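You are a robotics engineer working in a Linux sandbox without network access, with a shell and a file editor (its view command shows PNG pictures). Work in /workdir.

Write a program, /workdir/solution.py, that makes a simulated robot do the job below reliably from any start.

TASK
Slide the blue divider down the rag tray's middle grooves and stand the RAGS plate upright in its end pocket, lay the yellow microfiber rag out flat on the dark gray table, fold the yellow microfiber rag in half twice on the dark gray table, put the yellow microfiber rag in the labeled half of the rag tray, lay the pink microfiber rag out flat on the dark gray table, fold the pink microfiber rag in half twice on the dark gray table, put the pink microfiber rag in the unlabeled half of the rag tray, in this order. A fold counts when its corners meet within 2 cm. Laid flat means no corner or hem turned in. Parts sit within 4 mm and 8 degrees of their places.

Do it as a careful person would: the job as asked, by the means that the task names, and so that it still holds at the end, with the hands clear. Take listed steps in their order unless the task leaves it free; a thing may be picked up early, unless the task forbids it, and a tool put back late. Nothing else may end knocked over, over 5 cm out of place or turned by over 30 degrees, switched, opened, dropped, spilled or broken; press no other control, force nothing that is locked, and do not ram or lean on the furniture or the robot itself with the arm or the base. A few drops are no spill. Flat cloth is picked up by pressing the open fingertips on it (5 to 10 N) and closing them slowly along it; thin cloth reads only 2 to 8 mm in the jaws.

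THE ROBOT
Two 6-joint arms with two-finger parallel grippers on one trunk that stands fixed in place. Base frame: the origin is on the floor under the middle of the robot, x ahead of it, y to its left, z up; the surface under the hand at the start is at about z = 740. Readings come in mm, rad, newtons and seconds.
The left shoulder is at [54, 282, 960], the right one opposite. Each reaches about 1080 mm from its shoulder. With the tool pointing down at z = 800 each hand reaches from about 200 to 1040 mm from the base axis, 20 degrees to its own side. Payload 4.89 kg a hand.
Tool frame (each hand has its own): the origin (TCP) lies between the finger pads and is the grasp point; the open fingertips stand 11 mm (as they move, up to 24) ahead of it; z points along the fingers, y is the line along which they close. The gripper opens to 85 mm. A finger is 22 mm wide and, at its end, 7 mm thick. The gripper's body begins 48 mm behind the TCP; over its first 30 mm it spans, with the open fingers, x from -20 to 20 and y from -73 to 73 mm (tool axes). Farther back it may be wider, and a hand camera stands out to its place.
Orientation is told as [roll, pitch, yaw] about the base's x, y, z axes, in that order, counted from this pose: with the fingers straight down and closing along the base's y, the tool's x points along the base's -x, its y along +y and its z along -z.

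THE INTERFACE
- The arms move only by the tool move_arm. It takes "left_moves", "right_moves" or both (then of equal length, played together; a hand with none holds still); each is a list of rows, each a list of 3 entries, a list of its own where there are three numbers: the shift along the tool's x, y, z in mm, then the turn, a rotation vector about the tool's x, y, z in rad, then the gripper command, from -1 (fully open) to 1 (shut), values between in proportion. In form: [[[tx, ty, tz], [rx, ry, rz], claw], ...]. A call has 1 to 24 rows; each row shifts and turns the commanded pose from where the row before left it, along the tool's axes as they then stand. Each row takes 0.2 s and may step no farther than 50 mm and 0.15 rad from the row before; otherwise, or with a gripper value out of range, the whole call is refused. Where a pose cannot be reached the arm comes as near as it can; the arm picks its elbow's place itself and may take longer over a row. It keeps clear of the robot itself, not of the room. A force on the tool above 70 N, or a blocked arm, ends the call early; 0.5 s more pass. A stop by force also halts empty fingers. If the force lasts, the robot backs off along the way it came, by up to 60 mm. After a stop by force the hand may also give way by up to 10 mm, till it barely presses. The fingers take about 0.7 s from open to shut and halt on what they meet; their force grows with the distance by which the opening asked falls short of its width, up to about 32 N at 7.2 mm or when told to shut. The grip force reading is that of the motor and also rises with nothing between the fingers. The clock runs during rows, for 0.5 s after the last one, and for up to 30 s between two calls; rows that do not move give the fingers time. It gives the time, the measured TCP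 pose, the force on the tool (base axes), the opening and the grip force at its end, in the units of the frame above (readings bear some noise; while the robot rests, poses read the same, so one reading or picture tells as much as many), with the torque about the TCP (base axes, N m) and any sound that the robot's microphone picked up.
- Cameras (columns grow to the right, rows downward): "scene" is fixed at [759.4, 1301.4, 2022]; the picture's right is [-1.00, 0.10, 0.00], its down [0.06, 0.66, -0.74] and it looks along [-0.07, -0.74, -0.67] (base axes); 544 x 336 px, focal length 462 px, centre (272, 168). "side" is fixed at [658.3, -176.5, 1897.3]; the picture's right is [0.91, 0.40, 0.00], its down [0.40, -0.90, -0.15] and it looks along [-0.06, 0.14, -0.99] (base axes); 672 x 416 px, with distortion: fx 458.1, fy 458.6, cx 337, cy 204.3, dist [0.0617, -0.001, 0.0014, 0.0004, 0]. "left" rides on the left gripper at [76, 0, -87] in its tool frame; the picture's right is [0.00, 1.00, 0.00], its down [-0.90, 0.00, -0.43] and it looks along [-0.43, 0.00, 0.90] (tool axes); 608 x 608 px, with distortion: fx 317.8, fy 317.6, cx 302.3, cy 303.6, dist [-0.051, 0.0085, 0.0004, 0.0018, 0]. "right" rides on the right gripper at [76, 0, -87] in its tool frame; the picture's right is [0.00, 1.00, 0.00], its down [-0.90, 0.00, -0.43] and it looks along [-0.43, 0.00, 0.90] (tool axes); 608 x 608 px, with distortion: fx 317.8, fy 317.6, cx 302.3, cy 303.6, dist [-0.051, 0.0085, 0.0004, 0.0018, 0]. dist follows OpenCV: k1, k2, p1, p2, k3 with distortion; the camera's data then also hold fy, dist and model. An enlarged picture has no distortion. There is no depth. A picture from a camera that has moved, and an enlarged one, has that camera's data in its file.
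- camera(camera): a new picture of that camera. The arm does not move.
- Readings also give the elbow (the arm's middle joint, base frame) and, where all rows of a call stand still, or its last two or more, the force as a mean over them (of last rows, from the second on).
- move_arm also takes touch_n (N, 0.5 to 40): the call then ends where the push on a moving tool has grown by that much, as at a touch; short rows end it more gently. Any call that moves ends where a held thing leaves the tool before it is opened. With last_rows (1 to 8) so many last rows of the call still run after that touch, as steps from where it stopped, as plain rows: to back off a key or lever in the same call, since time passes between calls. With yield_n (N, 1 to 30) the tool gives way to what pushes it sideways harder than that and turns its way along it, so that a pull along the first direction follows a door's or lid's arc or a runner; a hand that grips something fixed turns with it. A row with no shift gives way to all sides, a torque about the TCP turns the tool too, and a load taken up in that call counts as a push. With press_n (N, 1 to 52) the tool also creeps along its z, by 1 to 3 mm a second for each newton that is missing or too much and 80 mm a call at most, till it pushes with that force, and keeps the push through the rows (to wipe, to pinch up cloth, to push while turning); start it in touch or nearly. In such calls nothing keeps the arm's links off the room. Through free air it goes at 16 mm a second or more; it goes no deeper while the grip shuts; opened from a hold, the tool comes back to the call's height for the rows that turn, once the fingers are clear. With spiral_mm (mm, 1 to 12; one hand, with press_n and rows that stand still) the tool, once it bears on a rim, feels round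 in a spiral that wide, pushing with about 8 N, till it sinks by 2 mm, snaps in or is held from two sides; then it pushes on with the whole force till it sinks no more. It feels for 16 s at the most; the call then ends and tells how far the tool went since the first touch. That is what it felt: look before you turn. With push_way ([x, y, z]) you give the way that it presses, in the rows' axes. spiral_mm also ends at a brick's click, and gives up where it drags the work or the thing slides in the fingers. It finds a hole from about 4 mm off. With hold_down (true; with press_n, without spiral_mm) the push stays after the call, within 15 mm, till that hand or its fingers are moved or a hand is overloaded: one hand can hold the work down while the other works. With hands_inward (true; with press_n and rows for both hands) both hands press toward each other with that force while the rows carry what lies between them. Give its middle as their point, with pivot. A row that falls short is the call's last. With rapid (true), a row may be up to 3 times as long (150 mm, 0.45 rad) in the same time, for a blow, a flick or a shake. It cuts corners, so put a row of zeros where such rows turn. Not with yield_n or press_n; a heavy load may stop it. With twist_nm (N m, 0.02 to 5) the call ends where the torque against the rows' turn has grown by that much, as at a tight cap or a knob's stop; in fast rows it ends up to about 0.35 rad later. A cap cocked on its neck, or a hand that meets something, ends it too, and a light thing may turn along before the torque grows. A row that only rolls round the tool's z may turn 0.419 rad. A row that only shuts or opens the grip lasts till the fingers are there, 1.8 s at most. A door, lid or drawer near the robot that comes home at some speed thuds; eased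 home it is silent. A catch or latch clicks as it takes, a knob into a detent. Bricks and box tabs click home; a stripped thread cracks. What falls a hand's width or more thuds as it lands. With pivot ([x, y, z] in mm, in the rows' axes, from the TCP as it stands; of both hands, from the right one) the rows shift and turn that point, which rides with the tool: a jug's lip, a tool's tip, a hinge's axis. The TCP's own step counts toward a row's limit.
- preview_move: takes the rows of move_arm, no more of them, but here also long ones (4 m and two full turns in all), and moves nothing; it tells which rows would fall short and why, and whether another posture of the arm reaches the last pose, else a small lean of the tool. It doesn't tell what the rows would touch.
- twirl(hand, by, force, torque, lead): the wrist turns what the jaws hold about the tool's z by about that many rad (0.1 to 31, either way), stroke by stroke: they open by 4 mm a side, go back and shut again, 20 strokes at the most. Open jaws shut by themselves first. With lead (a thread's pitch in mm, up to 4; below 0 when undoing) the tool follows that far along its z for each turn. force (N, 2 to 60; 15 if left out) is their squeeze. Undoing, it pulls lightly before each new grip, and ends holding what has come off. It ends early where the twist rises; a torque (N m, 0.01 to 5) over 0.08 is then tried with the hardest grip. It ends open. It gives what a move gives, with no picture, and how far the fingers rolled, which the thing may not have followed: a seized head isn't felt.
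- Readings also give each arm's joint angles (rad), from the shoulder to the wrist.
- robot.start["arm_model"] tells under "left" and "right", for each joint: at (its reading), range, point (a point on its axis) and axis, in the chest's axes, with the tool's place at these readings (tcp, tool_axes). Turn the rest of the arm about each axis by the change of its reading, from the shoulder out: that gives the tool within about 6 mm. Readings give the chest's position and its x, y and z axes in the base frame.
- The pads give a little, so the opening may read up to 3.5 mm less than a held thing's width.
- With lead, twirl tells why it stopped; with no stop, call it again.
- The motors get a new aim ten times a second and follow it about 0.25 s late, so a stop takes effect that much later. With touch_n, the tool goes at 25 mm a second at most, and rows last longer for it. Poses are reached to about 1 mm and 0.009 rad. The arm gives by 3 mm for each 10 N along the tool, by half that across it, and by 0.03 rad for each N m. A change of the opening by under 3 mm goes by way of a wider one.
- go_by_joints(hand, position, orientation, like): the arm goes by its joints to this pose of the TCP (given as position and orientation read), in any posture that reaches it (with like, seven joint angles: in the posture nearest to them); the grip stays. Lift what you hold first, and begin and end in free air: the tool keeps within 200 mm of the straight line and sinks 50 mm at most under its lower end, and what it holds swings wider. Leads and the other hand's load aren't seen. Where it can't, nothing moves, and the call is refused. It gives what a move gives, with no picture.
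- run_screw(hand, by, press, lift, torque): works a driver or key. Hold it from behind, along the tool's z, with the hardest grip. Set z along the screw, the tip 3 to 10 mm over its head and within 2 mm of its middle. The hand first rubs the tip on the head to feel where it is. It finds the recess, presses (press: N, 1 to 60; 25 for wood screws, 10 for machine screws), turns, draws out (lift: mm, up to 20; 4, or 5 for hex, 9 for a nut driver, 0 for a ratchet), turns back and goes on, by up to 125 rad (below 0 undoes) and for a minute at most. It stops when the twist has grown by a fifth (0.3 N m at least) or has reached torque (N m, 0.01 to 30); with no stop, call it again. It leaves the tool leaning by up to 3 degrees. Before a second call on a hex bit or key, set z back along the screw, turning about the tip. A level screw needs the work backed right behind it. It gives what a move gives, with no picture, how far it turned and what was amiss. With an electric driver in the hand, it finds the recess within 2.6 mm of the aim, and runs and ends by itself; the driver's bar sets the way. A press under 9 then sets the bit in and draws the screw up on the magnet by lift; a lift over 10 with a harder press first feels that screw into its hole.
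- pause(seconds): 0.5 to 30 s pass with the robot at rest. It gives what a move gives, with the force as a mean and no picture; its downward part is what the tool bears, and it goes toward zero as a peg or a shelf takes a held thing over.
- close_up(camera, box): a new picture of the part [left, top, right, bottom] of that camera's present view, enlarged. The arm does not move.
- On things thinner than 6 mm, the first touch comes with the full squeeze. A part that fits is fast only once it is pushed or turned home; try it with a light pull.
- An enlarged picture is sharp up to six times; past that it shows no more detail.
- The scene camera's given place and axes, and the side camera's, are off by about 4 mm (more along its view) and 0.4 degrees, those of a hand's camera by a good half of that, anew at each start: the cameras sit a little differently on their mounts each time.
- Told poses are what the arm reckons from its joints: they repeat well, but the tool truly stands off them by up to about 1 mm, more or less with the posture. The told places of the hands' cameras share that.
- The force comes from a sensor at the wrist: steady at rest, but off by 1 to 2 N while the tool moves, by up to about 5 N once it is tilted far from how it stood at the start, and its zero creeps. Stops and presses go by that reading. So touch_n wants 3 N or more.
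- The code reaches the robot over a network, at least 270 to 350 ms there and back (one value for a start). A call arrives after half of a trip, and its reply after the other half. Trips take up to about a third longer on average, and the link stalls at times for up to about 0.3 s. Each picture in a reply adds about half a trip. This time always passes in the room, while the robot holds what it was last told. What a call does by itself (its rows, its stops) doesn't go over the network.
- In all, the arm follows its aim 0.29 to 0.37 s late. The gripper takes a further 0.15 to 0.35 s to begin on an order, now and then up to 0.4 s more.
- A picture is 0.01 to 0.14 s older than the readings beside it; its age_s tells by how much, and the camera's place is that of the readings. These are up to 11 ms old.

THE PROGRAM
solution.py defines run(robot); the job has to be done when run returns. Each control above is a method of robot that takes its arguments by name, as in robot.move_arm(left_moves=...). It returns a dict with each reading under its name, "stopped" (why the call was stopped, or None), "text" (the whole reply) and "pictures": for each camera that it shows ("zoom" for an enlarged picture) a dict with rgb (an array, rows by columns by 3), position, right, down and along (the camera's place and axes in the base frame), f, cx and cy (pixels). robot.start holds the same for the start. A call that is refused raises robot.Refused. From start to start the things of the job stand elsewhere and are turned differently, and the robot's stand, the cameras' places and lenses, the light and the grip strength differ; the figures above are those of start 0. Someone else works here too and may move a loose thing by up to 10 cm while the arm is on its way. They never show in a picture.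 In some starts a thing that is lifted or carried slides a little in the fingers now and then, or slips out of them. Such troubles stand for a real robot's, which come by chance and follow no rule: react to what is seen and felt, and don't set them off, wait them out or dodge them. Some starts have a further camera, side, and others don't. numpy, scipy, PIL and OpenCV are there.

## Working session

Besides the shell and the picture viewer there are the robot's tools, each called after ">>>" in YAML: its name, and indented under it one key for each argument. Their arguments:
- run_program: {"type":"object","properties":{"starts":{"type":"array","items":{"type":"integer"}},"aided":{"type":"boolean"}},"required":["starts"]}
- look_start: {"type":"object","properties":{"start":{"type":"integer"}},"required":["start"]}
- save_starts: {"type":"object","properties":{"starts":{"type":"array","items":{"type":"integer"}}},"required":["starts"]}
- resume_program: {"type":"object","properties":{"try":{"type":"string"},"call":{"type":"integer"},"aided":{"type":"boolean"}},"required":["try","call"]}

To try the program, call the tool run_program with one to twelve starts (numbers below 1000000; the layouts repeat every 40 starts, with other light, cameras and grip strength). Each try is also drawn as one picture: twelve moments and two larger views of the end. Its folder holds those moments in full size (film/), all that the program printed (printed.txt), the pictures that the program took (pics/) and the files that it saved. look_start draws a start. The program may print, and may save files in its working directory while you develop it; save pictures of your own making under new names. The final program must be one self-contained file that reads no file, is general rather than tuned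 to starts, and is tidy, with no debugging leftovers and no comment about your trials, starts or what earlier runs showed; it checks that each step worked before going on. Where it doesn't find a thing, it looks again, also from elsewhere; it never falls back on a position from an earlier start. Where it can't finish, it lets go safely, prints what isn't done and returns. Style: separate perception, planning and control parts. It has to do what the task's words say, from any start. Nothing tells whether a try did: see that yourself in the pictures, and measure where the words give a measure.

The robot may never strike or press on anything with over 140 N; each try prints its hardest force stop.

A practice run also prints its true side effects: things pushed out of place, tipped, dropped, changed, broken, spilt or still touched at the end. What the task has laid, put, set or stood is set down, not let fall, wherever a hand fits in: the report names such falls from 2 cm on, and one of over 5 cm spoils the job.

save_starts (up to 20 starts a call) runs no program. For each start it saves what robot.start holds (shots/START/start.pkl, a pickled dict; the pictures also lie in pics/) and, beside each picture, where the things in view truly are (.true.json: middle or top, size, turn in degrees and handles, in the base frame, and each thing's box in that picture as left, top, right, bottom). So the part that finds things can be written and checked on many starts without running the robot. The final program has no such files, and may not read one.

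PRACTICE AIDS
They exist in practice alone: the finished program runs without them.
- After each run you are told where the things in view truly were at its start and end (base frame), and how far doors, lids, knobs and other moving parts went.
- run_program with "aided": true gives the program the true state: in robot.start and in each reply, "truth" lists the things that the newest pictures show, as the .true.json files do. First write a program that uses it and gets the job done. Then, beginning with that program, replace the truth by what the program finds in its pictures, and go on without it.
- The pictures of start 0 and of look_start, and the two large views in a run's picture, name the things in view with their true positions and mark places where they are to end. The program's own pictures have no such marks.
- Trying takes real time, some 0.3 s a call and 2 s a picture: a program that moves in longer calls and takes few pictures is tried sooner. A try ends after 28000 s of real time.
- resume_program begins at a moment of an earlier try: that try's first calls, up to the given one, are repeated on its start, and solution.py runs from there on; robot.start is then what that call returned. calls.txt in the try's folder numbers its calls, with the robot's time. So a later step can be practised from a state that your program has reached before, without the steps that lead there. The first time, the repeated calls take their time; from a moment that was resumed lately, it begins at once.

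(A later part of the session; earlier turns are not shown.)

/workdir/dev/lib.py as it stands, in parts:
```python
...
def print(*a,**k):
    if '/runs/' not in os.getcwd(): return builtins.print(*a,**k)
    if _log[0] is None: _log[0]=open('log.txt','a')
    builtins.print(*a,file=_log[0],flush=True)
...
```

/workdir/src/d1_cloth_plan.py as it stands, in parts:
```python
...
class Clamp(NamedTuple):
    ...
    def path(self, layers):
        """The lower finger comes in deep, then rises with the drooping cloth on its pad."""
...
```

>>> run_program:
  starts: [30,31,32,33,34,35,36,37,38,39]

```text
start 30: the program ran to its end; ended at 746 s after 365 calls; force stops 0; side effects: none; picture: runs/067_start30/film.png
truly, at the start (base frame, mm): rag tray middle [704.0, -452.0, 765.0], turned 75.0 degrees; tray divider middle [822.0, -113.0, 775.0], turned -124.0 degrees; label plate middle [785.0, -89.0, 775.0], turned -124.0 degrees; yellow microfiber rag middle [550.0, 218.0, 765.0], its own corners [[581.0, 303.0, 741.0], [519.0, 215.0, 746.0], [481.0, 97.0, 753.0], [614.0, 263.0, 741.0]], 28% lying open; dark gray table top [750.0, -105.0, 740.0], turned -90.0 degrees; labeled half of the rag tray top [793.0, -475.0, 743.0], turned 75.0 degrees; pink microfiber rag middle [823.0, 149.0, 762.0], its own corners [[885.0, 254.0, 741.0], [828.0, 162.0, 741.0], [882.0, 44.0, 754.0], [763.0, 173.0, 741.0]], 24% lying open; unlabeled half of the rag tray top [607.0, -426.0, 743.0], turned 75.0 degrees; divider holder middle [803.0, -101.0, 754.0], turned -124.0 degrees
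truly, at the end (base frame, mm): rag tray middle [704.0, -453.0, 765.0], turned 75.0 degrees; tray divider middle [700.0, -452.0, 773.0], turned -105.0 degrees; label plate middle [889.0, -501.0, 781.0], turned 75.0 degrees; yellow microfiber rag middle [795.0, -476.0, 747.0], its own corners [[708.0, -527.0, 747.0], [717.0, -527.0, 756.0], [712.0, -527.0, 752.0], [708.0, -526.0, 750.0]], 27% lying open; dark gray table top [750.0, -105.0, 740.0], turned -90.0 degrees; labeled half of the rag tray top [792.0, -476.0, 743.0], turned 75.0 degrees; pink microfiber rag middle [608.0, -426.0, 748.0], its own corners [[529.0, -478.0, 756.0], [522.0, -472.0, 750.0], [522.0, -473.0, 752.0], [526.0, -478.0, 754.0]], 27% lying open; unlabeled half of the rag tray top [607.0, -427.0, 743.0], turned 75.0 degrees
The job is done.

start 31: the program ran to its end; ended at 653 s after 314 calls; force stops 0; side effects: none; picture: runs/067_start31/film.png
truly, at the start (base frame, mm): rag tray middle [632.0, -356.0, 765.0], turned -128.0 degrees; tray divider middle [789.0, 3.0, 775.0], turned -64.0 degrees; label plate middle [750.0, -16.0, 775.0], turned -64.0 degrees; yellow microfiber rag middle [460.0, 348.0, 762.0], its own corners [[488.0, 431.0, 741.0], [422.0, 349.0, 744.0], [395.0, 217.0, 741.0], [528.0, 395.0, 741.0]], 30% lying open; dark gray table top [650.0, 45.0, 740.0], turned -90.0 degrees; labeled half of the rag tray top [559.0, -300.0, 743.0], turned -128.0 degrees; pink microfiber rag middle [698.0, 398.0, 762.0], its own corners [[709.0, 500.0, 741.0], [697.0, 404.0, 741.0], [782.0, 288.0, 741.0], [619.0, 390.0, 741.0]], 25% lying open; unlabeled half of the rag tray top [712.0, -417.0, 743.0], turned -128.0 degrees; divider holder middle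 [770.0, -6.0, 754.0], turned -64.0 degrees
truly, at the end (base frame, mm): rag tray middle [632.0, -357.0, 765.0], turned -127.0 degrees; tray divider middle [636.0, -360.0, 773.0], turned -127.0 degrees; label plate middle [481.0, -240.0, 781.0], turned -128.0 degrees; yellow microfiber rag middle [554.0, -305.0, 748.0], its own corners [[460.0, -314.0, 750.0], [456.0, -315.0, 745.0], [457.0, -317.0, 746.0], [460.0, -315.0, 748.0]], 27% lying open; dark gray table top [650.0, 45.0, 740.0], turned -90.0 degrees; labeled half of the rag tray top [560.0, -301.0, 743.0], turned -127.0 degrees; pink microfiber rag middle [710.0, -416.0, 748.0], its own corners [[611.0, -434.0, 745.0], [649.0, -433.0, 749.0], [615.0, -434.0, 748.0], [612.0, -434.0, 747.0]], 27% lying open; unlabeled half of the rag tray top [712.0, -418.0, 743.0], turned -127.0 degrees
The job is done.

start 32: the program ran to its end; ended at 233 s after 114 calls; force stops 0; side effects: none; picture: runs/067_start32/film.png
truly, at the start (base frame, mm): rag tray middle [671.0, -322.0, 765.0], turned 100.0 degrees; tray divider middle [663.0, -24.0, 775.0], turned -85.0 degrees; label plate middle [619.0, -28.0, 775.0], turned -85.0 degrees; yellow microfiber rag middle [442.0, 226.0, 762.0], its own corners [[430.0, 310.0, 741.0], [407.0, 202.0, 745.0], [464.0, 78.0, 741.0], [477.0, 292.0, 742.0]], 30% lying open; dark gray table top [650.0, -55.0, 740.0], turned -90.0 degrees; labeled half of the rag tray top [761.0, -306.0, 743.0], turned 100.0 degrees; pink microfiber rag middle [682.0, 229.0, 762.0], its own corners [[653.0, 332.0, 741.0], [671.0, 233.0, 741.0], [781.0, 200.0, 741.0], [632.0, 140.0, 742.0]], 23% lying open; unlabeled half of the rag tray top [572.0, -339.0, 743.0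], turned 100.0 degrees; divider holder middle [641.0, -26.0, 754.0], turned -85.0 degrees
truly, at the end (base frame, mm): rag tray middle [670.0, -320.0, 765.0], turned 100.0 degrees; tray divider middle [666.0, -321.0, 773.0], turned -80.0 degrees; label plate middle [858.0, -287.0, 781.0], turned 100.0 degrees; yellow microfiber rag middle [473.0, 335.0, 743.0], its own corners [[540.0, 329.0, 741.0], [622.0, 470.0, 741.0], [329.0, 475.0, 736.0], [332.0, 182.0, 731.0]], 85% lying open; dark gray table top [650.0, -55.0, 740.0], turned -90.0 degrees; labeled half of the rag tray top [760.0, -304.0, 743.0], turned 100.0 degrees; pink microfiber rag middle [836.0, 241.0, 753.0], its own corners [[791.0, 373.0, 741.0], [811.0, 240.0, 741.0], [940.0, 197.0, 741.0], [786.0, 151.0, 742.0]], 25% lying open; unlabeled half of the rag tray top [571.0, -338.0, 743.0], turned 100.0 degrees; divider holder middle [641.0, -26.0, 754.0], turned -85.0 degrees
Stopped: left hand out of reach, approached as far as the arm can: row 1 (row 1: the arm would meet the robot's body; short by 29.0 mm and 0.0 rad).
Not done: flatten, fold and stow the yellow rag; flatten, fold and stow the pink rag.
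The hands are not back at rest: left hand out of reach, approached as far as the arm can: row 1 (row 1: the arm would meet the robot's body; short by 29.0 mm and 0.0 rad).

start 33: the program ran to its end; ended at 462 s after 202 calls; force stops 1, the hardest at 70 N; side effects: none; picture: runs/067_start33/film.png
truly, at the start (base frame, mm): rag tray middle [710.0, -476.0, 765.0], turned 97.0 degrees; tray divider middle [766.0, -114.0, 775.0], turned -124.0 degrees; label plate middle [730.0, -89.0, 775.0], turned -124.0 degrees; yellow microfiber rag middle [470.0, 260.0, 760.0], its own corners [[477.0, 335.0, 741.0], [434.0, 242.0, 748.0], [440.0, 135.0, 742.0], [529.0, 313.0, 742.0]], 29% lying open; dark gray table top [650.0, -55.0, 740.0], turned -90.0 degrees; labeled half of the rag tray top [801.0, -465.0, 743.0], turned 97.0 degrees; pink microfiber rag middle [704.0, 204.0, 765.0], its own corners [[719.0, 310.0, 741.0], [695.0, 214.0, 741.0], [793.0, 125.0, 741.0], [634.0, 190.0, 741.0]], 24% lying open; unlabeled half of the rag tray top [611.0, -487.0, 743.0], turned 97.0 degrees; divider holder middle [748.0, -101.0, 754.0], turned -124.0 degrees
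truly, at the end (base frame, mm): rag tray middle [711.0, -476.0, 765.0], turned 97.0 degrees; tray divider middle [707.0, -476.0, 773.0], turned -83.0 degrees; label plate middle [802.0, -466.0, 773.0], turned -174.0 degrees; yellow microfiber rag middle [470.0, 260.0, 760.0], its own corners [[477.0, 335.0, 741.0], [434.0, 242.0, 748.0], [440.0, 135.0, 742.0], [529.0, 313.0, 742.0]], 29% lying open; dark gray table top [650.0, -55.0, 740.0], turned -90.0 degrees; labeled half of the rag tray top [801.0, -465.0, 743.0], turned 97.0 degrees; pink microfiber rag middle [704.0, 204.0, 765.0], its own corners [[719.0, 310.0, 741.0], [695.0, 214.0, 741.0], [793.0, 125.0, 741.0], [634.0, 190.0, 741.0]], 24% lying open; unlabeled half of the rag tray top [611.0, -487.0, 743.0], turned 97.0 degrees
Stopped: the plate catches on an edge.
Not done: stand the plate in the tray's pocket; put back what was drawn nearer; make room on the table; flatten, fold and stow the yellow rag; flatten, fold and stow the pink rag.

start 34: the program ran to its end; ended at 1941 s after 733 calls; force stops 0; side effects: none; picture: runs/067_start34/film.png
truly, at the start (base frame, mm): rag tray middle [781.0, -395.0, 765.0], turned -113.0 degrees; tray divider middle [764.0, -83.0, 775.0], turned -104.0 degrees; label plate middle [722.0, -73.0, 775.0], turned -104.0 degrees; yellow microfiber rag middle [581.0, 276.0, 762.0], its own corners [[581.0, 357.0, 741.0], [548.0, 250.0, 749.0], [598.0, 129.0, 741.0], [622.0, 339.0, 743.0]], 30% lying open; dark gray table top [750.0, -5.0, 740.0], turned -90.0 degrees; labeled half of the rag tray top [696.0, -359.0, 743.0], turned -113.0 degrees; pink microfiber rag middle [789.0, 351.0, 764.0], its own corners [[833.0, 443.0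, 741.0], [777.0, 380.0, 741.0], [886.0, 291.0, 741.0], [696.0, 272.0, 742.0]], 25% lying open; unlabeled half of the rag tray top [873.0, -433.0, 743.0], turned -113.0 degrees; divider holder middle [743.0, -78.0, 754.0], turned -104.0 degrees; short picket fence middle [586.0, -955.0, 772.0], turned -90.0 degrees
truly, at the end (base frame, mm): rag tray middle [780.0, -395.0, 765.0], turned -113.0 degrees; tray divider middle [784.0, -396.0, 773.0], turned -113.0 degrees; label plate middle [604.0, -321.0, 781.0], turned -113.0 degrees; yellow microfiber rag middle [694.0, -361.0, 748.0], its own corners [[603.0, -400.0, 745.0], [611.0, -403.0, 751.0], [606.0, -401.0, 748.0], [604.0, -400.0, 747.0]], 26% lying open; dark gray table top [750.0, -5.0, 740.0], turned -90.0 degrees; labeled half of the rag tray top [696.0, -360.0, 743.0], turned -113.0 degrees; pink microfiber rag middle [870.0, -440.0, 748.0], its own corners [[774.0, -470.0, 747.0], [778.0, -463.0, 751.0], [780.0, -461.0, 753.0], [772.0, -469.0, 745.0]], 27% lying open; unlabeled half of the rag tray top [873.0, -434.0, 743.0], turned -113.0 degrees
The job is done.

start 35: the program ran to its end; ended at 531 s after 250 calls; force stops 0; side effects: none; picture: runs/067_start35/film.png
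truly, at the start (base frame, mm): rag tray middle [697.0, -439.0, 765.0], turned -73.0 degrees; tray divider middle [702.0, 57.0, 775.0], turned -69.0 degrees; label plate middle [661.0, 41.0, 775.0], turned -69.0 degrees; yellow microfiber rag middle [544.0, 380.0, 758.0], its own corners [[560.0, 442.0, 741.0], [506.0, 366.0, 741.0], [526.0, 236.0, 741.0], [602.0, 440.0, 741.0]], 31% lying open; dark gray table top [700.0, -5.0, 740.0], turned -90.0 degrees; labeled half of the rag tray top [609.0, -465.0, 743.0], turned -73.0 degrees; pink microfiber rag middle [790.0, 258.0, 761.0], its own corners [[836.0, 365.0, 741.0], [808.0, 275.0, 741.0], [891.0, 186.0, 743.0], [718.0, 252.0, 741.0]], 29% lying open; unlabeled half of the rag tray top [794.0, -410.0, 743.0], turned -73.0 degrees; divider holder middle [681.0, 49.0, 754.0], turned -69.0 degrees
truly, at the end (base frame, mm): rag tray middle [697.0, -438.0, 765.0], turned -74.0 degrees; tray divider middle [701.0, -437.0, 773.0], turned -74.0 degrees; label plate middle [514.0, -493.0, 781.0], turned -74.0 degrees; yellow microfiber rag middle [481.0, 240.0, 748.0], its own corners [[517.0, 238.0, 743.0], [388.0, 249.0, 740.0], [423.0, 339.0, 741.0], [418.0, 312.0, 742.0]], 30% lying open; dark gray table top [700.0, -5.0, 740.0], turned -90.0 degrees; labeled half of the rag tray top [609.0, -464.0, 743.0], turned -74.0 degrees; pink microfiber rag middle [882.0, 320.0, 755.0], its own corners [[922.0, 435.0, 741.0], [905.0, 337.0, 741.0], [986.0, 263.0, 741.0], [788.0, 290.0, 741.0]], 31% lying open; unlabeled half of the rag tray top [793.0, -410.0, 743.0], turned -74.0 degrees
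Stopped: the rag's corners don't meet.
Not done: flatten, fold and stow the yellow rag; flatten, fold and stow the pink rag.

start 36: the program ran to its end; ended at 1016 s after 480 calls; force stops 0; side effects: none; picture: runs/067_start36/film.png
truly, at the start (base frame, mm): rag tray middle [736.0, -321.0, 765.0], turned -97.0 degrees; tray divider middle [754.0, -60.0, 775.0], turned -115.0 degrees; label plate middle [714.0, -41.0, 775.0], turned -115.0 degrees; yellow microfiber rag middle [571.0, 303.0, 758.0], its own corners [[597.0, 387.0, 741.0], [523.0, 320.0, 741.0], [514.0, 169.0, 751.0], [650.0, 348.0, 743.0]], 32% lying open; dark gray table top [700.0, 45.0, 740.0], turned -90.0 degrees; labeled half of the rag tray top [645.0, -310.0, 743.0], turned -97.0 degrees; pink microfiber rag middle [790.0, 389.0, 763.0], its own corners [[789.0, 509.0, 741.0], [790.0, 415.0, 741.0], [894.0, 367.0, 741.0], [732.0, 336.0, 741.0]], 25% lying open; unlabeled half of the rag tray top [836.0, -333.0, 743.0], turned -97.0 degrees; divider holder middle [734.0, -50.0, 754.0], turned -115.0 degrees
truly, at the end (base frame, mm): rag tray middle [736.0, -321.0, 765.0], turned -97.0 degrees; tray divider middle [741.0, -321.0, 773.0], turned -96.0 degrees; label plate middle [547.0, -299.0, 781.0], turned -97.0 degrees; yellow microfiber rag middle [650.0, -312.0, 748.0], its own corners [[572.0, -364.0, 754.0], [570.0, -372.0, 747.0], [570.0, -373.0, 748.0], [570.0, -367.0, 753.0]], 26% lying open; dark gray table top [700.0, 45.0, 740.0], turned -90.0 degrees; labeled half of the rag tray top [645.0, -311.0, 743.0], turned -97.0 degrees; pink microfiber rag middle [834.0, -334.0, 748.0], its own corners [[758.0, -395.0, 746.0], [757.0, -396.0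, 750.0], [757.0, -391.0, 753.0], [759.0, -389.0, 754.0]], 26% lying open; unlabeled half of the rag tray top [836.0, -333.0, 743.0], turned -97.0 degrees
The job is done.

start 37: the program ran to its end; ended at 2589 s after 741 calls; force stops 0; side effects: none; picture: runs/067_start37/film.png
truly, at the start (base frame, mm): rag tray middle [614.0, -155.0, 765.0], turned 177.0 degrees; tray divider middle [862.0, -241.0, 775.0], turned -115.0 degrees; label plate middle [822.0, -223.0, 775.0], turned -115.0 degrees; yellow microfiber rag middle [583.0, 225.0, 762.0], its own corners [[598.0, 317.0, 741.0], [515.0, 240.0, 748.0], [545.0, 95.0, 774.0], [631.0, 282.0, 741.0]], 29% lying open; dark gray table top [750.0, -55.0, 740.0], turned -90.0 degrees; labeled half of the rag tray top [618.0, -64.0, 743.0], turned 177.0 degrees; pink microfiber rag middle [821.0, 199.0, 766.0], its own corners [[813.0, 304.0, 741.0], [813.0, 216.0, 741.0], [929.0, 160.0, 741.0], [747.0, 158.0, 741.0]], 22% lying open; unlabeled half of the rag tray top [609.0, -255.0, 743.0], turned 177.0 degrees
truly, at the end (base frame, mm): rag tray middle [613.0, -155.0, 765.0], turned 177.0 degrees; tray divider middle [606.0, -199.0, 769.0], turned -180.0 degrees; label plate middle [817.0, -221.0, 775.0], turned -115.0 degrees; yellow microfiber rag middle [583.0, 225.0, 762.0], its own corners [[598.0, 317.0, 741.0], [515.0, 240.0, 748.0], [545.0, 95.0, 774.0], [631.0, 282.0, 741.0]], 29% lying open; dark gray table top [750.0, -55.0, 740.0], turned -90.0 degrees; labeled half of the rag tray top [617.0, -64.0, 743.0], turned 177.0 degrees; pink microfiber rag middle [821.0, 199.0, 766.0], its own corners [[813.0, 304.0, 741.0], [813.0, 216.0, 741.0], [929.0, 160.0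, 741.0], [747.0, 158.0, 741.0]], 22% lying open; unlabeled half of the rag tray top [608.0, -256.0, 743.0], turned 177.0 degrees
Stopped: the divider is not to be found on the table.
Not done: slide the divider down the tray's grooves; stand the plate in the tray's pocket; put back what was drawn nearer; make room on the table; flatten, fold and stow the yellow rag; flatten, fold and stow the pink rag.

start 38: the program ran to its end; ended at 1020 s after 499 calls; force stops 0; side effects: none; picture: runs/067_start38/film.png
truly, at the start (base frame, mm): rag tray middle [823.0, -519.0, 765.0], turned -114.0 degrees; tray divider middle [857.0, -101.0, 775.0], turned -97.0 degrees; label plate middle [813.0, -96.0, 775.0], turned -97.0 degrees; yellow microfiber rag middle [681.0, 220.0, 759.0], its own corners [[643.0, 294.0, 741.0], [649.0, 197.0, 743.0], [727.0, 77.0, 741.0], [706.0, 296.0, 742.0]], 31% lying open; dark gray table top [850.0, -105.0, 740.0], turned -90.0 degrees; labeled half of the rag tray top [740.0, -481.0, 743.0], turned -114.0 degrees; pink microfiber rag middle [905.0, 164.0, 762.0], its own corners [[919.0, 273.0, 741.0], [918.0, 176.0, 741.0], [1014.0, 112.0, 741.0], [837.0, 134.0, 741.0]], 24% lying open; unlabeled half of the rag tray top [915.0, -560.0, 743.0], turned -114.0 degrees
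truly, at the end (base frame, mm): rag tray middle [823.0, -519.0, 765.0], turned -114.0 degrees; tray divider middle [827.0, -521.0, 773.0], turned -114.0 degrees; label plate middle [648.0, -441.0, 781.0], turned -114.0 degrees; yellow microfiber rag middle [743.0, -482.0, 748.0], its own corners [[652.0, -514.0, 748.0], [658.0, -514.0, 750.0], [649.0, -518.0, 745.0], [649.0, -514.0, 746.0]], 27% lying open; dark gray table top [850.0, -105.0, 740.0], turned -90.0 degrees; labeled half of the rag tray top [739.0, -483.0, 743.0], turned -114.0 degrees; pink microfiber rag middle [913.0, -562.0, 748.0], its own corners [[820.0, -593.0, 745.0], [824.0, -591.0, 750.0], [818.0, -594.0, 748.0], [822.0, -595.0, 746.0]], 27% lying open; unlabeled half of the rag tray top [915.0, -560.0, 743.0], turned -114.0 degrees
The job is done.

start 39: the program ran to its end; ended at 769 s after 336 calls; force stops 0; side effects: none; picture: runs/067_start39/film.png
truly, at the start (base frame, mm): rag tray middle [882.0, -386.0, 765.0], turned -76.0 degrees; tray divider middle [843.0, 16.0, 775.0], turned -56.0 degrees; label plate middle [806.0, -9.0, 775.0], turned -56.0 degrees; yellow microfiber rag middle [658.0, 282.0, 761.0], its own corners [[661.0, 361.0, 741.0], [624.0, 259.0, 747.0], [660.0, 129.0, 741.0], [693.0, 359.0, 741.0]], 29% lying open; dark gray table top [850.0, -5.0, 740.0], turned -90.0 degrees; labeled half of the rag tray top [793.0, -408.0, 743.0], turned -76.0 degrees; pink microfiber rag middle [862.0, 300.0, 761.0], its own corners [[907.0, 418.0, 741.0], [872.0, 315.0, 741.0], [923.0, 235.0, 741.0], [795.0, 342.0, 742.0]], 27% lying open; unlabeled half of the rag tray top [979.0, -362.0, 743.0], turned -76.0 degrees
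truly, at the end (base frame, mm): rag tray middle [882.0, -386.0, 765.0], turned -76.0 degrees; tray divider middle [887.0, -385.0, 773.0], turned -76.0 degrees; label plate middle [697.0, -431.0, 781.0], turned -76.0 degrees; yellow microfiber rag middle [791.0, -412.0, 748.0], its own corners [[715.0, -350.0, 746.0], [718.0, -353.0, 752.0], [716.0, -349.0, 750.0], [714.0, -347.0, 748.0]], 26% lying open; dark gray table top [850.0, -5.0, 740.0], turned -90.0 degrees; labeled half of the rag tray top [793.0, -407.0, 743.0], turned -76.0 degrees; pink microfiber rag middle [977.0, -358.0, 748.0], its own corners [[889.0, -316.0, 747.0], [888.0, -317.0, 746.0], [896.0, -309.0, 751.0], [896.0, -308.0, 750.0]], 26% lying open; unlabeled half of the rag tray top [980.0, -362.0, 743.0], turned -76.0 degrees
The job is done.
```

```bash
cd /workdir; ls runs/067_start32 runs/067_start32/pics | head -20; tail -22 runs/067_start32/calls.txt | cut -c1-260; ls runs/067_start3?/pics | wc -l
```

```text
runs/067_start32:
calls.txt
film
film.png
pics
printed.txt
solution.py

runs/067_start32/pics:
000_left.json
000_left.png
000_right.json
000_right.png
000_scene.json
000_scene.png
000_side.json
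000_side.png
002_left.json
002_left.png
003_right.json
93 193.2 s camera
94 193.8 s close_up
95 197.9 s move_arm
96 199.3 s move_arm
97 201.4 s move_arm
98 204.4 s move_arm
99 206.8 s move_arm
100 209.8 s move_arm
101 210.2 s camera
102 210.8 s close_up
103 215.0 s move_arm
104 217.3 s move_arm
105 219.3 s move_arm
106 221.1 s move_arm
107 222.7 s move_arm
108 224.1 s move_arm
109 226.3 s move_arm
110 227.5 s move_arm
111 228.7 s move_arm
112 230.0 s move_arm
113 231.2 s move_arm
114 232.5 s move_arm
2759
```

View /workdir/runs/067_start32/film.png

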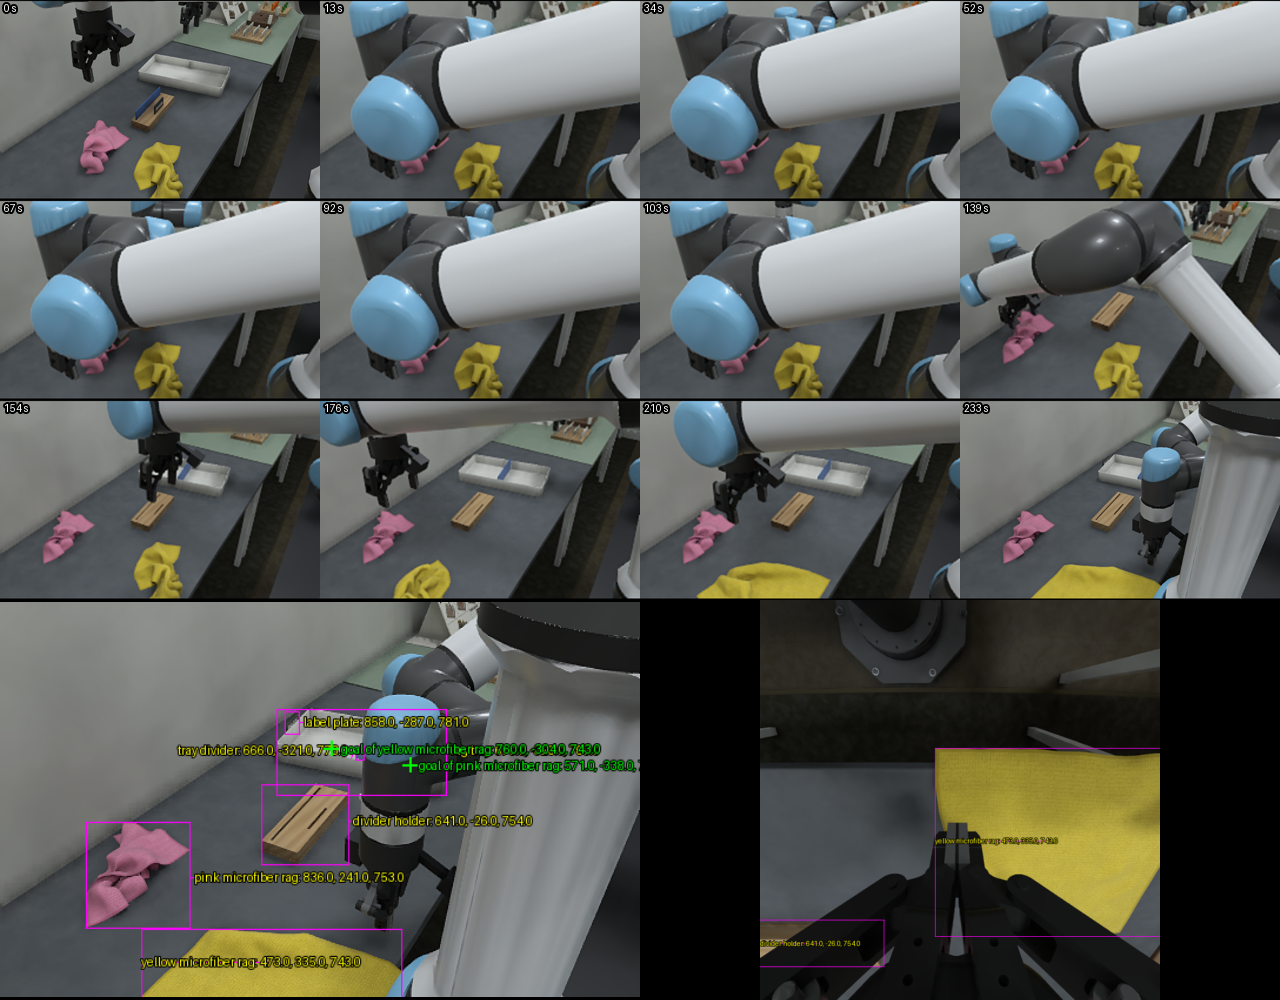

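>>> save_starts:
  starts: [30,31,32,33,34,35,36,37,38,39]

```text
shots/30: start.pkl, pics/000_scene.true.json, pics/000_right.true.json, pics/000_left.true.json, pics/000_side.true.json
shots/31: start.pkl, pics/000_scene.true.json, pics/000_right.true.json, pics/000_left.true.json, pics/000_side.true.json
shots/32: start.pkl, pics/000_scene.true.json, pics/000_right.true.json, pics/000_left.true.json, pics/000_side.true.json
shots/33: start.pkl, pics/000_scene.true.json, pics/000_right.true.json, pics/000_left.true.json, pics/000_side.true.json
shots/34: start.pkl, pics/000_scene.true.json, pics/000_right.true.json, pics/000_left.true.json, pics/000_side.true.json
shots/35: start.pkl, pics/000_scene.true.json, pics/000_right.true.json, pics/000_left.true.json, pics/000_side.true.json
shots/36: start.pkl, pics/000_scene.true.json, pics/000_right.true.json, pics/000_left.true.json, pics/000_side.true.json
shots/37: start.pkl, pics/000_scene.true.json, pics/000_right.true.json, pics/000_left.true.json, pics/000_side.true.json
shots/38: start.pkl, pics/000_scene.true.json, pics/000_right.true.json, pics/000_left.true.json, pics/000_side.true.json
shots/39: start.pkl, pics/000_scene.true.json, pics/000_right.true.json, pics/000_left.true.json, pics/000_side.true.json
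```

```bash
cd /workdir; ls tmp/t_*.py; cat dev/devlog.py | head -120; ls shots/20 shots/30; cat > tmp/pm.py <<'EOF'
import sys,glob,cv2,numpy as np,os
run,cols,scale,lo,hi=sys.argv[1],int(sys.argv[2]),float(sys.argv[3]),int(sys.argv[4]),int(sys.argv[5]); kind=sys.argv[6] if len(sys.argv)>6 else ''
fs=[f for f in sorted(glob.glob(f'/workdir/runs/{run}/pics/*.png'),key=lambda f:int(os.path.basename(f).split('_')[0])) if lo<=int(os.path.basename(f).split('_')[0])<=hi and kind in os.path.basename(f)]
S=int(608*scale); ims=[]
for f in fs:
    im=cv2.resize(cv2.imread(f),(S,S),interpolation=cv2.INTER_AREA); cv2.putText(im,os.path.basename(f)[:-4],(3,14),0,0.45,(0,255,0),1); ims.append(im)
while len(ims)%cols: ims.append(np.zeros((S,S,3),np.uint8))
cv2.imwrite('/workdir/v/a.png',np.vstack([np.hstack(ims[i:i+cols]) for i in range(0,len(ims),cols)])); print(len(fs))
EOF
for n in 31 33 35 37; do echo $n; ls runs/067_start$n/pics/*.png | xargs -n1 basename | sed 's/.png//' | tr '\n' ' ' | cut -c1-900; echo; done
```

```text
tmp/t_c.py
tmp/t_p.py
tmp/t_pat.py
tmp/t_q.py
tmp/t_r.py
tmp/t_s.py
import os,re,time,pickle,cv2,sys,numpy as np
n=int((re.findall(r'start(\d+)',os.getcwd()) or [0])[0]); live='runs/' in os.getcwd()
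var=n//40; opt={}; seen={}; truth={}; _f=[None]; count=[0]; robot=None
np.set_printoptions(precision=1,suppress=True,linewidth=200)
def note(*a):
    if _f[0] is None: _f[0]=open('log.txt','a') if 'runs' in os.getcwd() else sys.stdout
    print(*a,file=_f[0],flush=True)
def moved(arms,paths,rows,why,options):
    r=arms.reading; f=sys._getframe(2)
    while f.f_code.co_name in('move','must','go','rise'): f=f.f_back
    ex=[l for l in r['text'].split('\n') if not re.match(r'(left_|right_|chest|clock|left joints|right joints|stops so far|hardest press)',l)]
    note(f"[{r['clock']:.1f} #{robot.calls}] {f.f_code.co_name}:{f.f_lineno} n={rows}",*options,*[f"{h[0]} {np.round(r[h+'_position']).astype(int).tolist()} F{r[h+'_ft_force']} w{r[h+'_gripper_width']}" for h in paths],*[e[:170] for e in ex])
class Spy:
    def __init__(s,r):
        global robot
        s.r=r; s.start=r.start; s.Refused=r.Refused; s.calls=0; robot=s; truth.update({t['name']:t for t in r.start.get('truth',[])})
    def __getattr__(s,k):
        def call(**kw):
            s.calls+=1; out=getattr(s.r,k)(**kw); truth.update({t['name']:t for t in out.get('truth',[])})
            if out.get('pictures'): s.pic=list(out['pictures'].values())[0]
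            return out
        return call
def keep(name,colour=None):
    if not live: return
    count[0]+=1; nm=f'{count[0]:02d}_{name}'
    pickle.dump((robot.pic,dict(truth)),open(nm+'.pkl','wb')); cv2.imwrite(nm+'.jpg',robot.pic['rgb'][...,::-1])
    t=truth.get(f'{colour} microfiber rag')
    if t:
        oc=seen[name]=np.array(t['own_corners']); d=np.linalg.norm(oc[:,None]-oc[None],axis=-1)
        note('TOP',n,nm,t['lies_open'],int(t['top_z']),str(oc.astype(int).tolist()).replace(' ',''),'sides',[int(d[i,i-1]) for i in range(4)],'max',int(d.max()))
    else: note('TOP',n,nm)
def snap(arms,name,colour='yellow',hands=('left','right')):
    p=np.mean([arms.pose(h).point for h in hands],0); P=arms.look.__func__.__globals__['Picture']
    sc=P((robot.start if 'scene' in robot.start.get('pictures',{}) else scene_start())['pictures']['scene']); arms.look('scene',sc.box_round([p+d for d in([0,0,30],[0,0,-170],[120,0,0],[-120,0,0],[0,140,-80],[0,-140,-80])])); keep(name,colour)
def layout(): return {t['name']:t for t in pickle.load(open(f'/workdir/shots/{n%40}/truth.pkl','rb'))}
def ticket(name='/workdir/tmp/ticket'):
    import fcntl
    with open(name,'r+') as f:
        fcntl.flock(f,fcntl.LOCK_EX); k=int(f.read() or 0); f.seek(0); f.write(str(k+1)); f.truncate()
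    return k
def scene_start(): return pickle.load(open(f'/workdir/shots/{n%40}/start.pkl','rb'))
def corners(colour='yellow'): return np.array(truth[f'{colour} microfiber rag']['own_corners'])
def result(*a):
    if live:
        with open('../../tmp/results.txt','a') as f: print(os.path.basename(os.getcwd()),*a,file=f)

def cached(run,name):
    import glob
    return pickle.load(open(glob.glob(f'/workdir/runs/{run}/*_{name}.pkl')[0],'rb'))
def spread(c): return int(np.linalg.norm(c[:,None]-c[None],axis=-1).max())
def rel(c): return str((c-c.mean(0)).round().astype(int).tolist()).replace(' ','')

def caller(): return sys._getframe(2).f_code.co_name.replace('_','')[:10]

def pairs(c):
    c=c.astype(float); d=lambda i,j:np.linalg.norm((c[i]-c[j])[:2]); i=min((1,2,3),key=lambda j:d(0,j)); out=[]
    for a,b in sorted([(0,i),tuple(k for k in (1,2,3) if k!=i)],key=lambda p:c[p[0],1]):
        a,b=(a,b) if c[a,2]>c[b,2] else (b,a); out.append((c[a]-c[b]).astype(int).tolist())
    return str(out).replace(' ','')
def stack(c):
    c=c[np.argsort(c[:,2])]; return str((c[1:]-c[0]).astype(int).tolist()).replace(' ','')+f' xy{spread(c[:,:2])}/{spread(c)}'
def has(W): return f'{W.colour} microfiber rag' in truth
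def flat(W): result(W.colour[0].upper(),'flat',(corners(W.colour)[:,2]-740).astype(int) if has(W) else '',int(W.arms.reading['clock']))
def folded(W,layers):
    if has(W): result(f'F{layers}',(pairs if layers==1 else stack)(corners(W.colour)),W.loose or '')
def stowed(W,reach,off): result('TRAY',stack(corners(W.colour)).split()[-1] if has(W) else '',int(reach),off.round())
def laid(W): result('laid',stack(corners(W.colour)).split()[-1] if has(W) else '')
def mishap(W): pass
def in_hand(arms,part):
    t=truth.get('label plate' if part.name=='plate' else 'tray divider'); p=arms.pose('right')
    return t and ((np.array(t['centre'])-p.point)@p.axes).round(1)
shots/30:
pics
start.pkl
31
000_left 000_right 000_scene 000_side 002_left 003_right 006_right 008_right 011_right 013_right 016_right 018_left 019_right 022_right 024_right 032_right 042_right 045_right 053_right 065_right 068_left 070_left 071_zoom 080_left 081_zoom 084_left 086_left 088_left 091_left 092_zoom 103_left 104_zoom 112_left 113_zoom 134_left 135_zoom 138_left 140_right 148_left 149_zoom 156_left 157_right 162_left 163_zoom 165_left 167_right 175_left 176_zoom 184_left 185_zoom 192_left 193_right 198_left 199_zoom 207_left 208_zoom 215_left 216_zoom 222_right 228_right 230_left 232_left 233_zoom 243_left 244_zoom 251_left 253_zoom 271_left 272_zoom 275_left 277_right 284_left 285_zoom 292_left 293_right 297_left 298_zoom 300_left 303_right 310_left 311_zoom 318_left 319_zoom 326_left 327_right 332_left 333_zoom 340_left 341_zoom 348_left 349_zoom 355_right 360_right 

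33
000_left 000_right 000_scene 000_side 002_left 003_right 006_right 008_right 011_right 013_right 016_right 018_left 019_right 022_right 024_right 032_right 042_right 044_right 053_right 057_right 067_right 070_right 076_right 085_right 088_right 093_right 102_right 105_right 110_right 119_right 121_right 127_right 135_right 137_right 143_right 151_right 153_right 159_right 167_right 170_right 175_right 183_right 185_right 191_right 199_right 201_right 207_right 214_right 217_right 222_right 230_right 232_right 

35
000_left 000_right 000_scene 000_side 002_left 003_right 006_right 008_right 011_right 013_right 016_right 018_left 019_right 022_right 024_right 032_right 042_right 045_right 054_right 066_right 069_left 071_left 072_zoom 081_left 082_zoom 084_left 086_left 089_left 091_left 092_zoom 102_left 103_zoom 112_left 113_zoom 121_left 123_left 124_zoom 145_left 147_left 148_zoom 156_left 157_zoom 165_left 166_zoom 186_left 187_zoom 191_left 192_zoom 194_left 197_right 216_left 217_zoom 225_left 226_zoom 233_left 234_right 238_left 239_zoom 241_left 243_right 251_left 252_zoom 260_left 261_zoom 263_left 264_zoom 266_left 267_zoom 274_left 275_zoom 277_left 278_zoom 285_left 286_right 290_left 291_zoom 

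37
000_left 000_right 000_scene 000_side 002_left 003_right 006_right 008_right 011_right 013_right 016_right 018_left 019_right 022_right 025_right 028_right 030_right 033_right 035_left 036_right 039_right 042_right 050_right 052_right 055_right 057_right 060_right 062_right 065_right 067_right 070_right 080_right 089_right 091_right 093_right 096_right 098_right 101_right 103_right 105_right 108_right 110_right 119_right 127_right 130_right 132_right 134_right 136_right 139_right 141_right 143_right 153_right 156_right 158_right 160_right 162_right 164_right 167_right 169_right 171_right 174_right 176_right 179_right 183_right 186_right 188_right 190_right 192_right 194_right 196_right 199_right 201_right 203_right 206_right 208_right 210_right 213_right 215_right 217_right 220_right 222_right 224_right 227_right 229_right 231_right 234_right 236_right 238_right 241_right 243_right 245_r
ls: cannot access 'shots/20': No such file or directory
```

```bash
cd /workdir; python3 tmp/pm.py 067_start35 6 0.42 86 300 zoom; cp v/a.png v/b.png; python3 tmp/pm.py 067_start33 5 0.5 42 110; cp v/a.png v/c.png;  python3 tmp/pm.py 067_start31 5 0.5 271 360; cp v/a.png v/d.png; python3 tmp/pm.py 067_start37 7 0.36 22 180; cat tmp/t_c.py
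```

```text
19
13
26
50


def setup(robot):
    arms = Arms(robot); scene = Scene(arms); T = dev.truth
    sys_ = __import__('sys'); sys_.path.insert(0, '/workdir/tmp')
    import pickle
    T = {t['name']: t for t in pickle.load(open(f'/workdir/shots/{dev.n % 40}/truth.pkl', 'rb'))}
    tab = np.array(T['dark gray table']['top']); scene.table = Table(tab[0] - 300, tab[1] + 615)
    lab, unl = (np.array(T[k + ' half of the rag tray']['top'][:2]) for k in ('labeled', 'unlabeled'))
    a = np.radians(T['rag tray']['yaw'] + 90); a = a if direction(a) @ (lab - unl) > 0 else a + np.pi
    scene.tray = Block(np.array(T['rag tray']['centre'][:2]) - 4.5 * direction(a), a, TRAY_SIZE)
    dv, pl = (np.array(T[k]['centre'][:2]) for k in ('tray divider', 'label plate')); a = np.radians(T['tray divider']['yaw'])
    scene.holder = Block((dv + pl) / 2, a, HOLDER_SIZE); scene.choose_work_places()
    scene.find_rag = lambda colour: scene.spot[None]
    return arms, scene


def run(robot):
    robot = dev.Spy(robot)
    arms, scene = setup(robot)
    W = ClothWork(arms, scene, "yellow")
    def show(name):
        v = W.view(); c = dev.corners(); print(name, c.astype(int).tolist(), v.missing(v.frame()).round(), v.is_flat()); return v
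    v = show("before")
    f = v.frame(); corner = f[3]; inward = unit(f.mean(0) - corner)
    pose = slanting_view("left", at_height(corner + inward * 30, TABLE_Z), unit(-LEFT * 0.3 + AHEAD * 0.1 + LEFT * 1.3))
    arms.look_from("right", slanting_view("right", at_height(corner + AHEAD * 35, TABLE_Z), LEFT)); dev.keep("side")
    yaw = both_ways(inward)[0]
    for low in (2.6,):
        path = [standing_at("left", corner + inward * at, yaw, 0).raised(h - 6) for at, h in ((60, 60), (60, low), (-10, low), (-10, 60))]
        arms.go({"left": path[0]}); arms.must({"left": path[1:]}, speed=60)
        show(f"brush {low}")
    path = [standing_at("left", corner + inward * at, yaw, 0).raised(h - 6) for at, h in ((50, 60), (50, 4), (13, 4))]
    arms.go({"left": path[0]}); arms.must({"left": path[1:]}, speed=60)
    arms.move({"left": [path[-1].but(rows=8)]}, press_n=10); print(arms.force("left"), arms.pose("left").tips)
    arms.rise(["left"], 50)
    show("press")
    arms.look_from("right", slanting_view("right", at_height(corner + AHEAD * 35, TABLE_Z), LEFT)); dev.keep("side")
    v = W.view()
    W.slide(v.centroid, scene.spot, -np.pi / 2, LEFT)
    show("turned")
```

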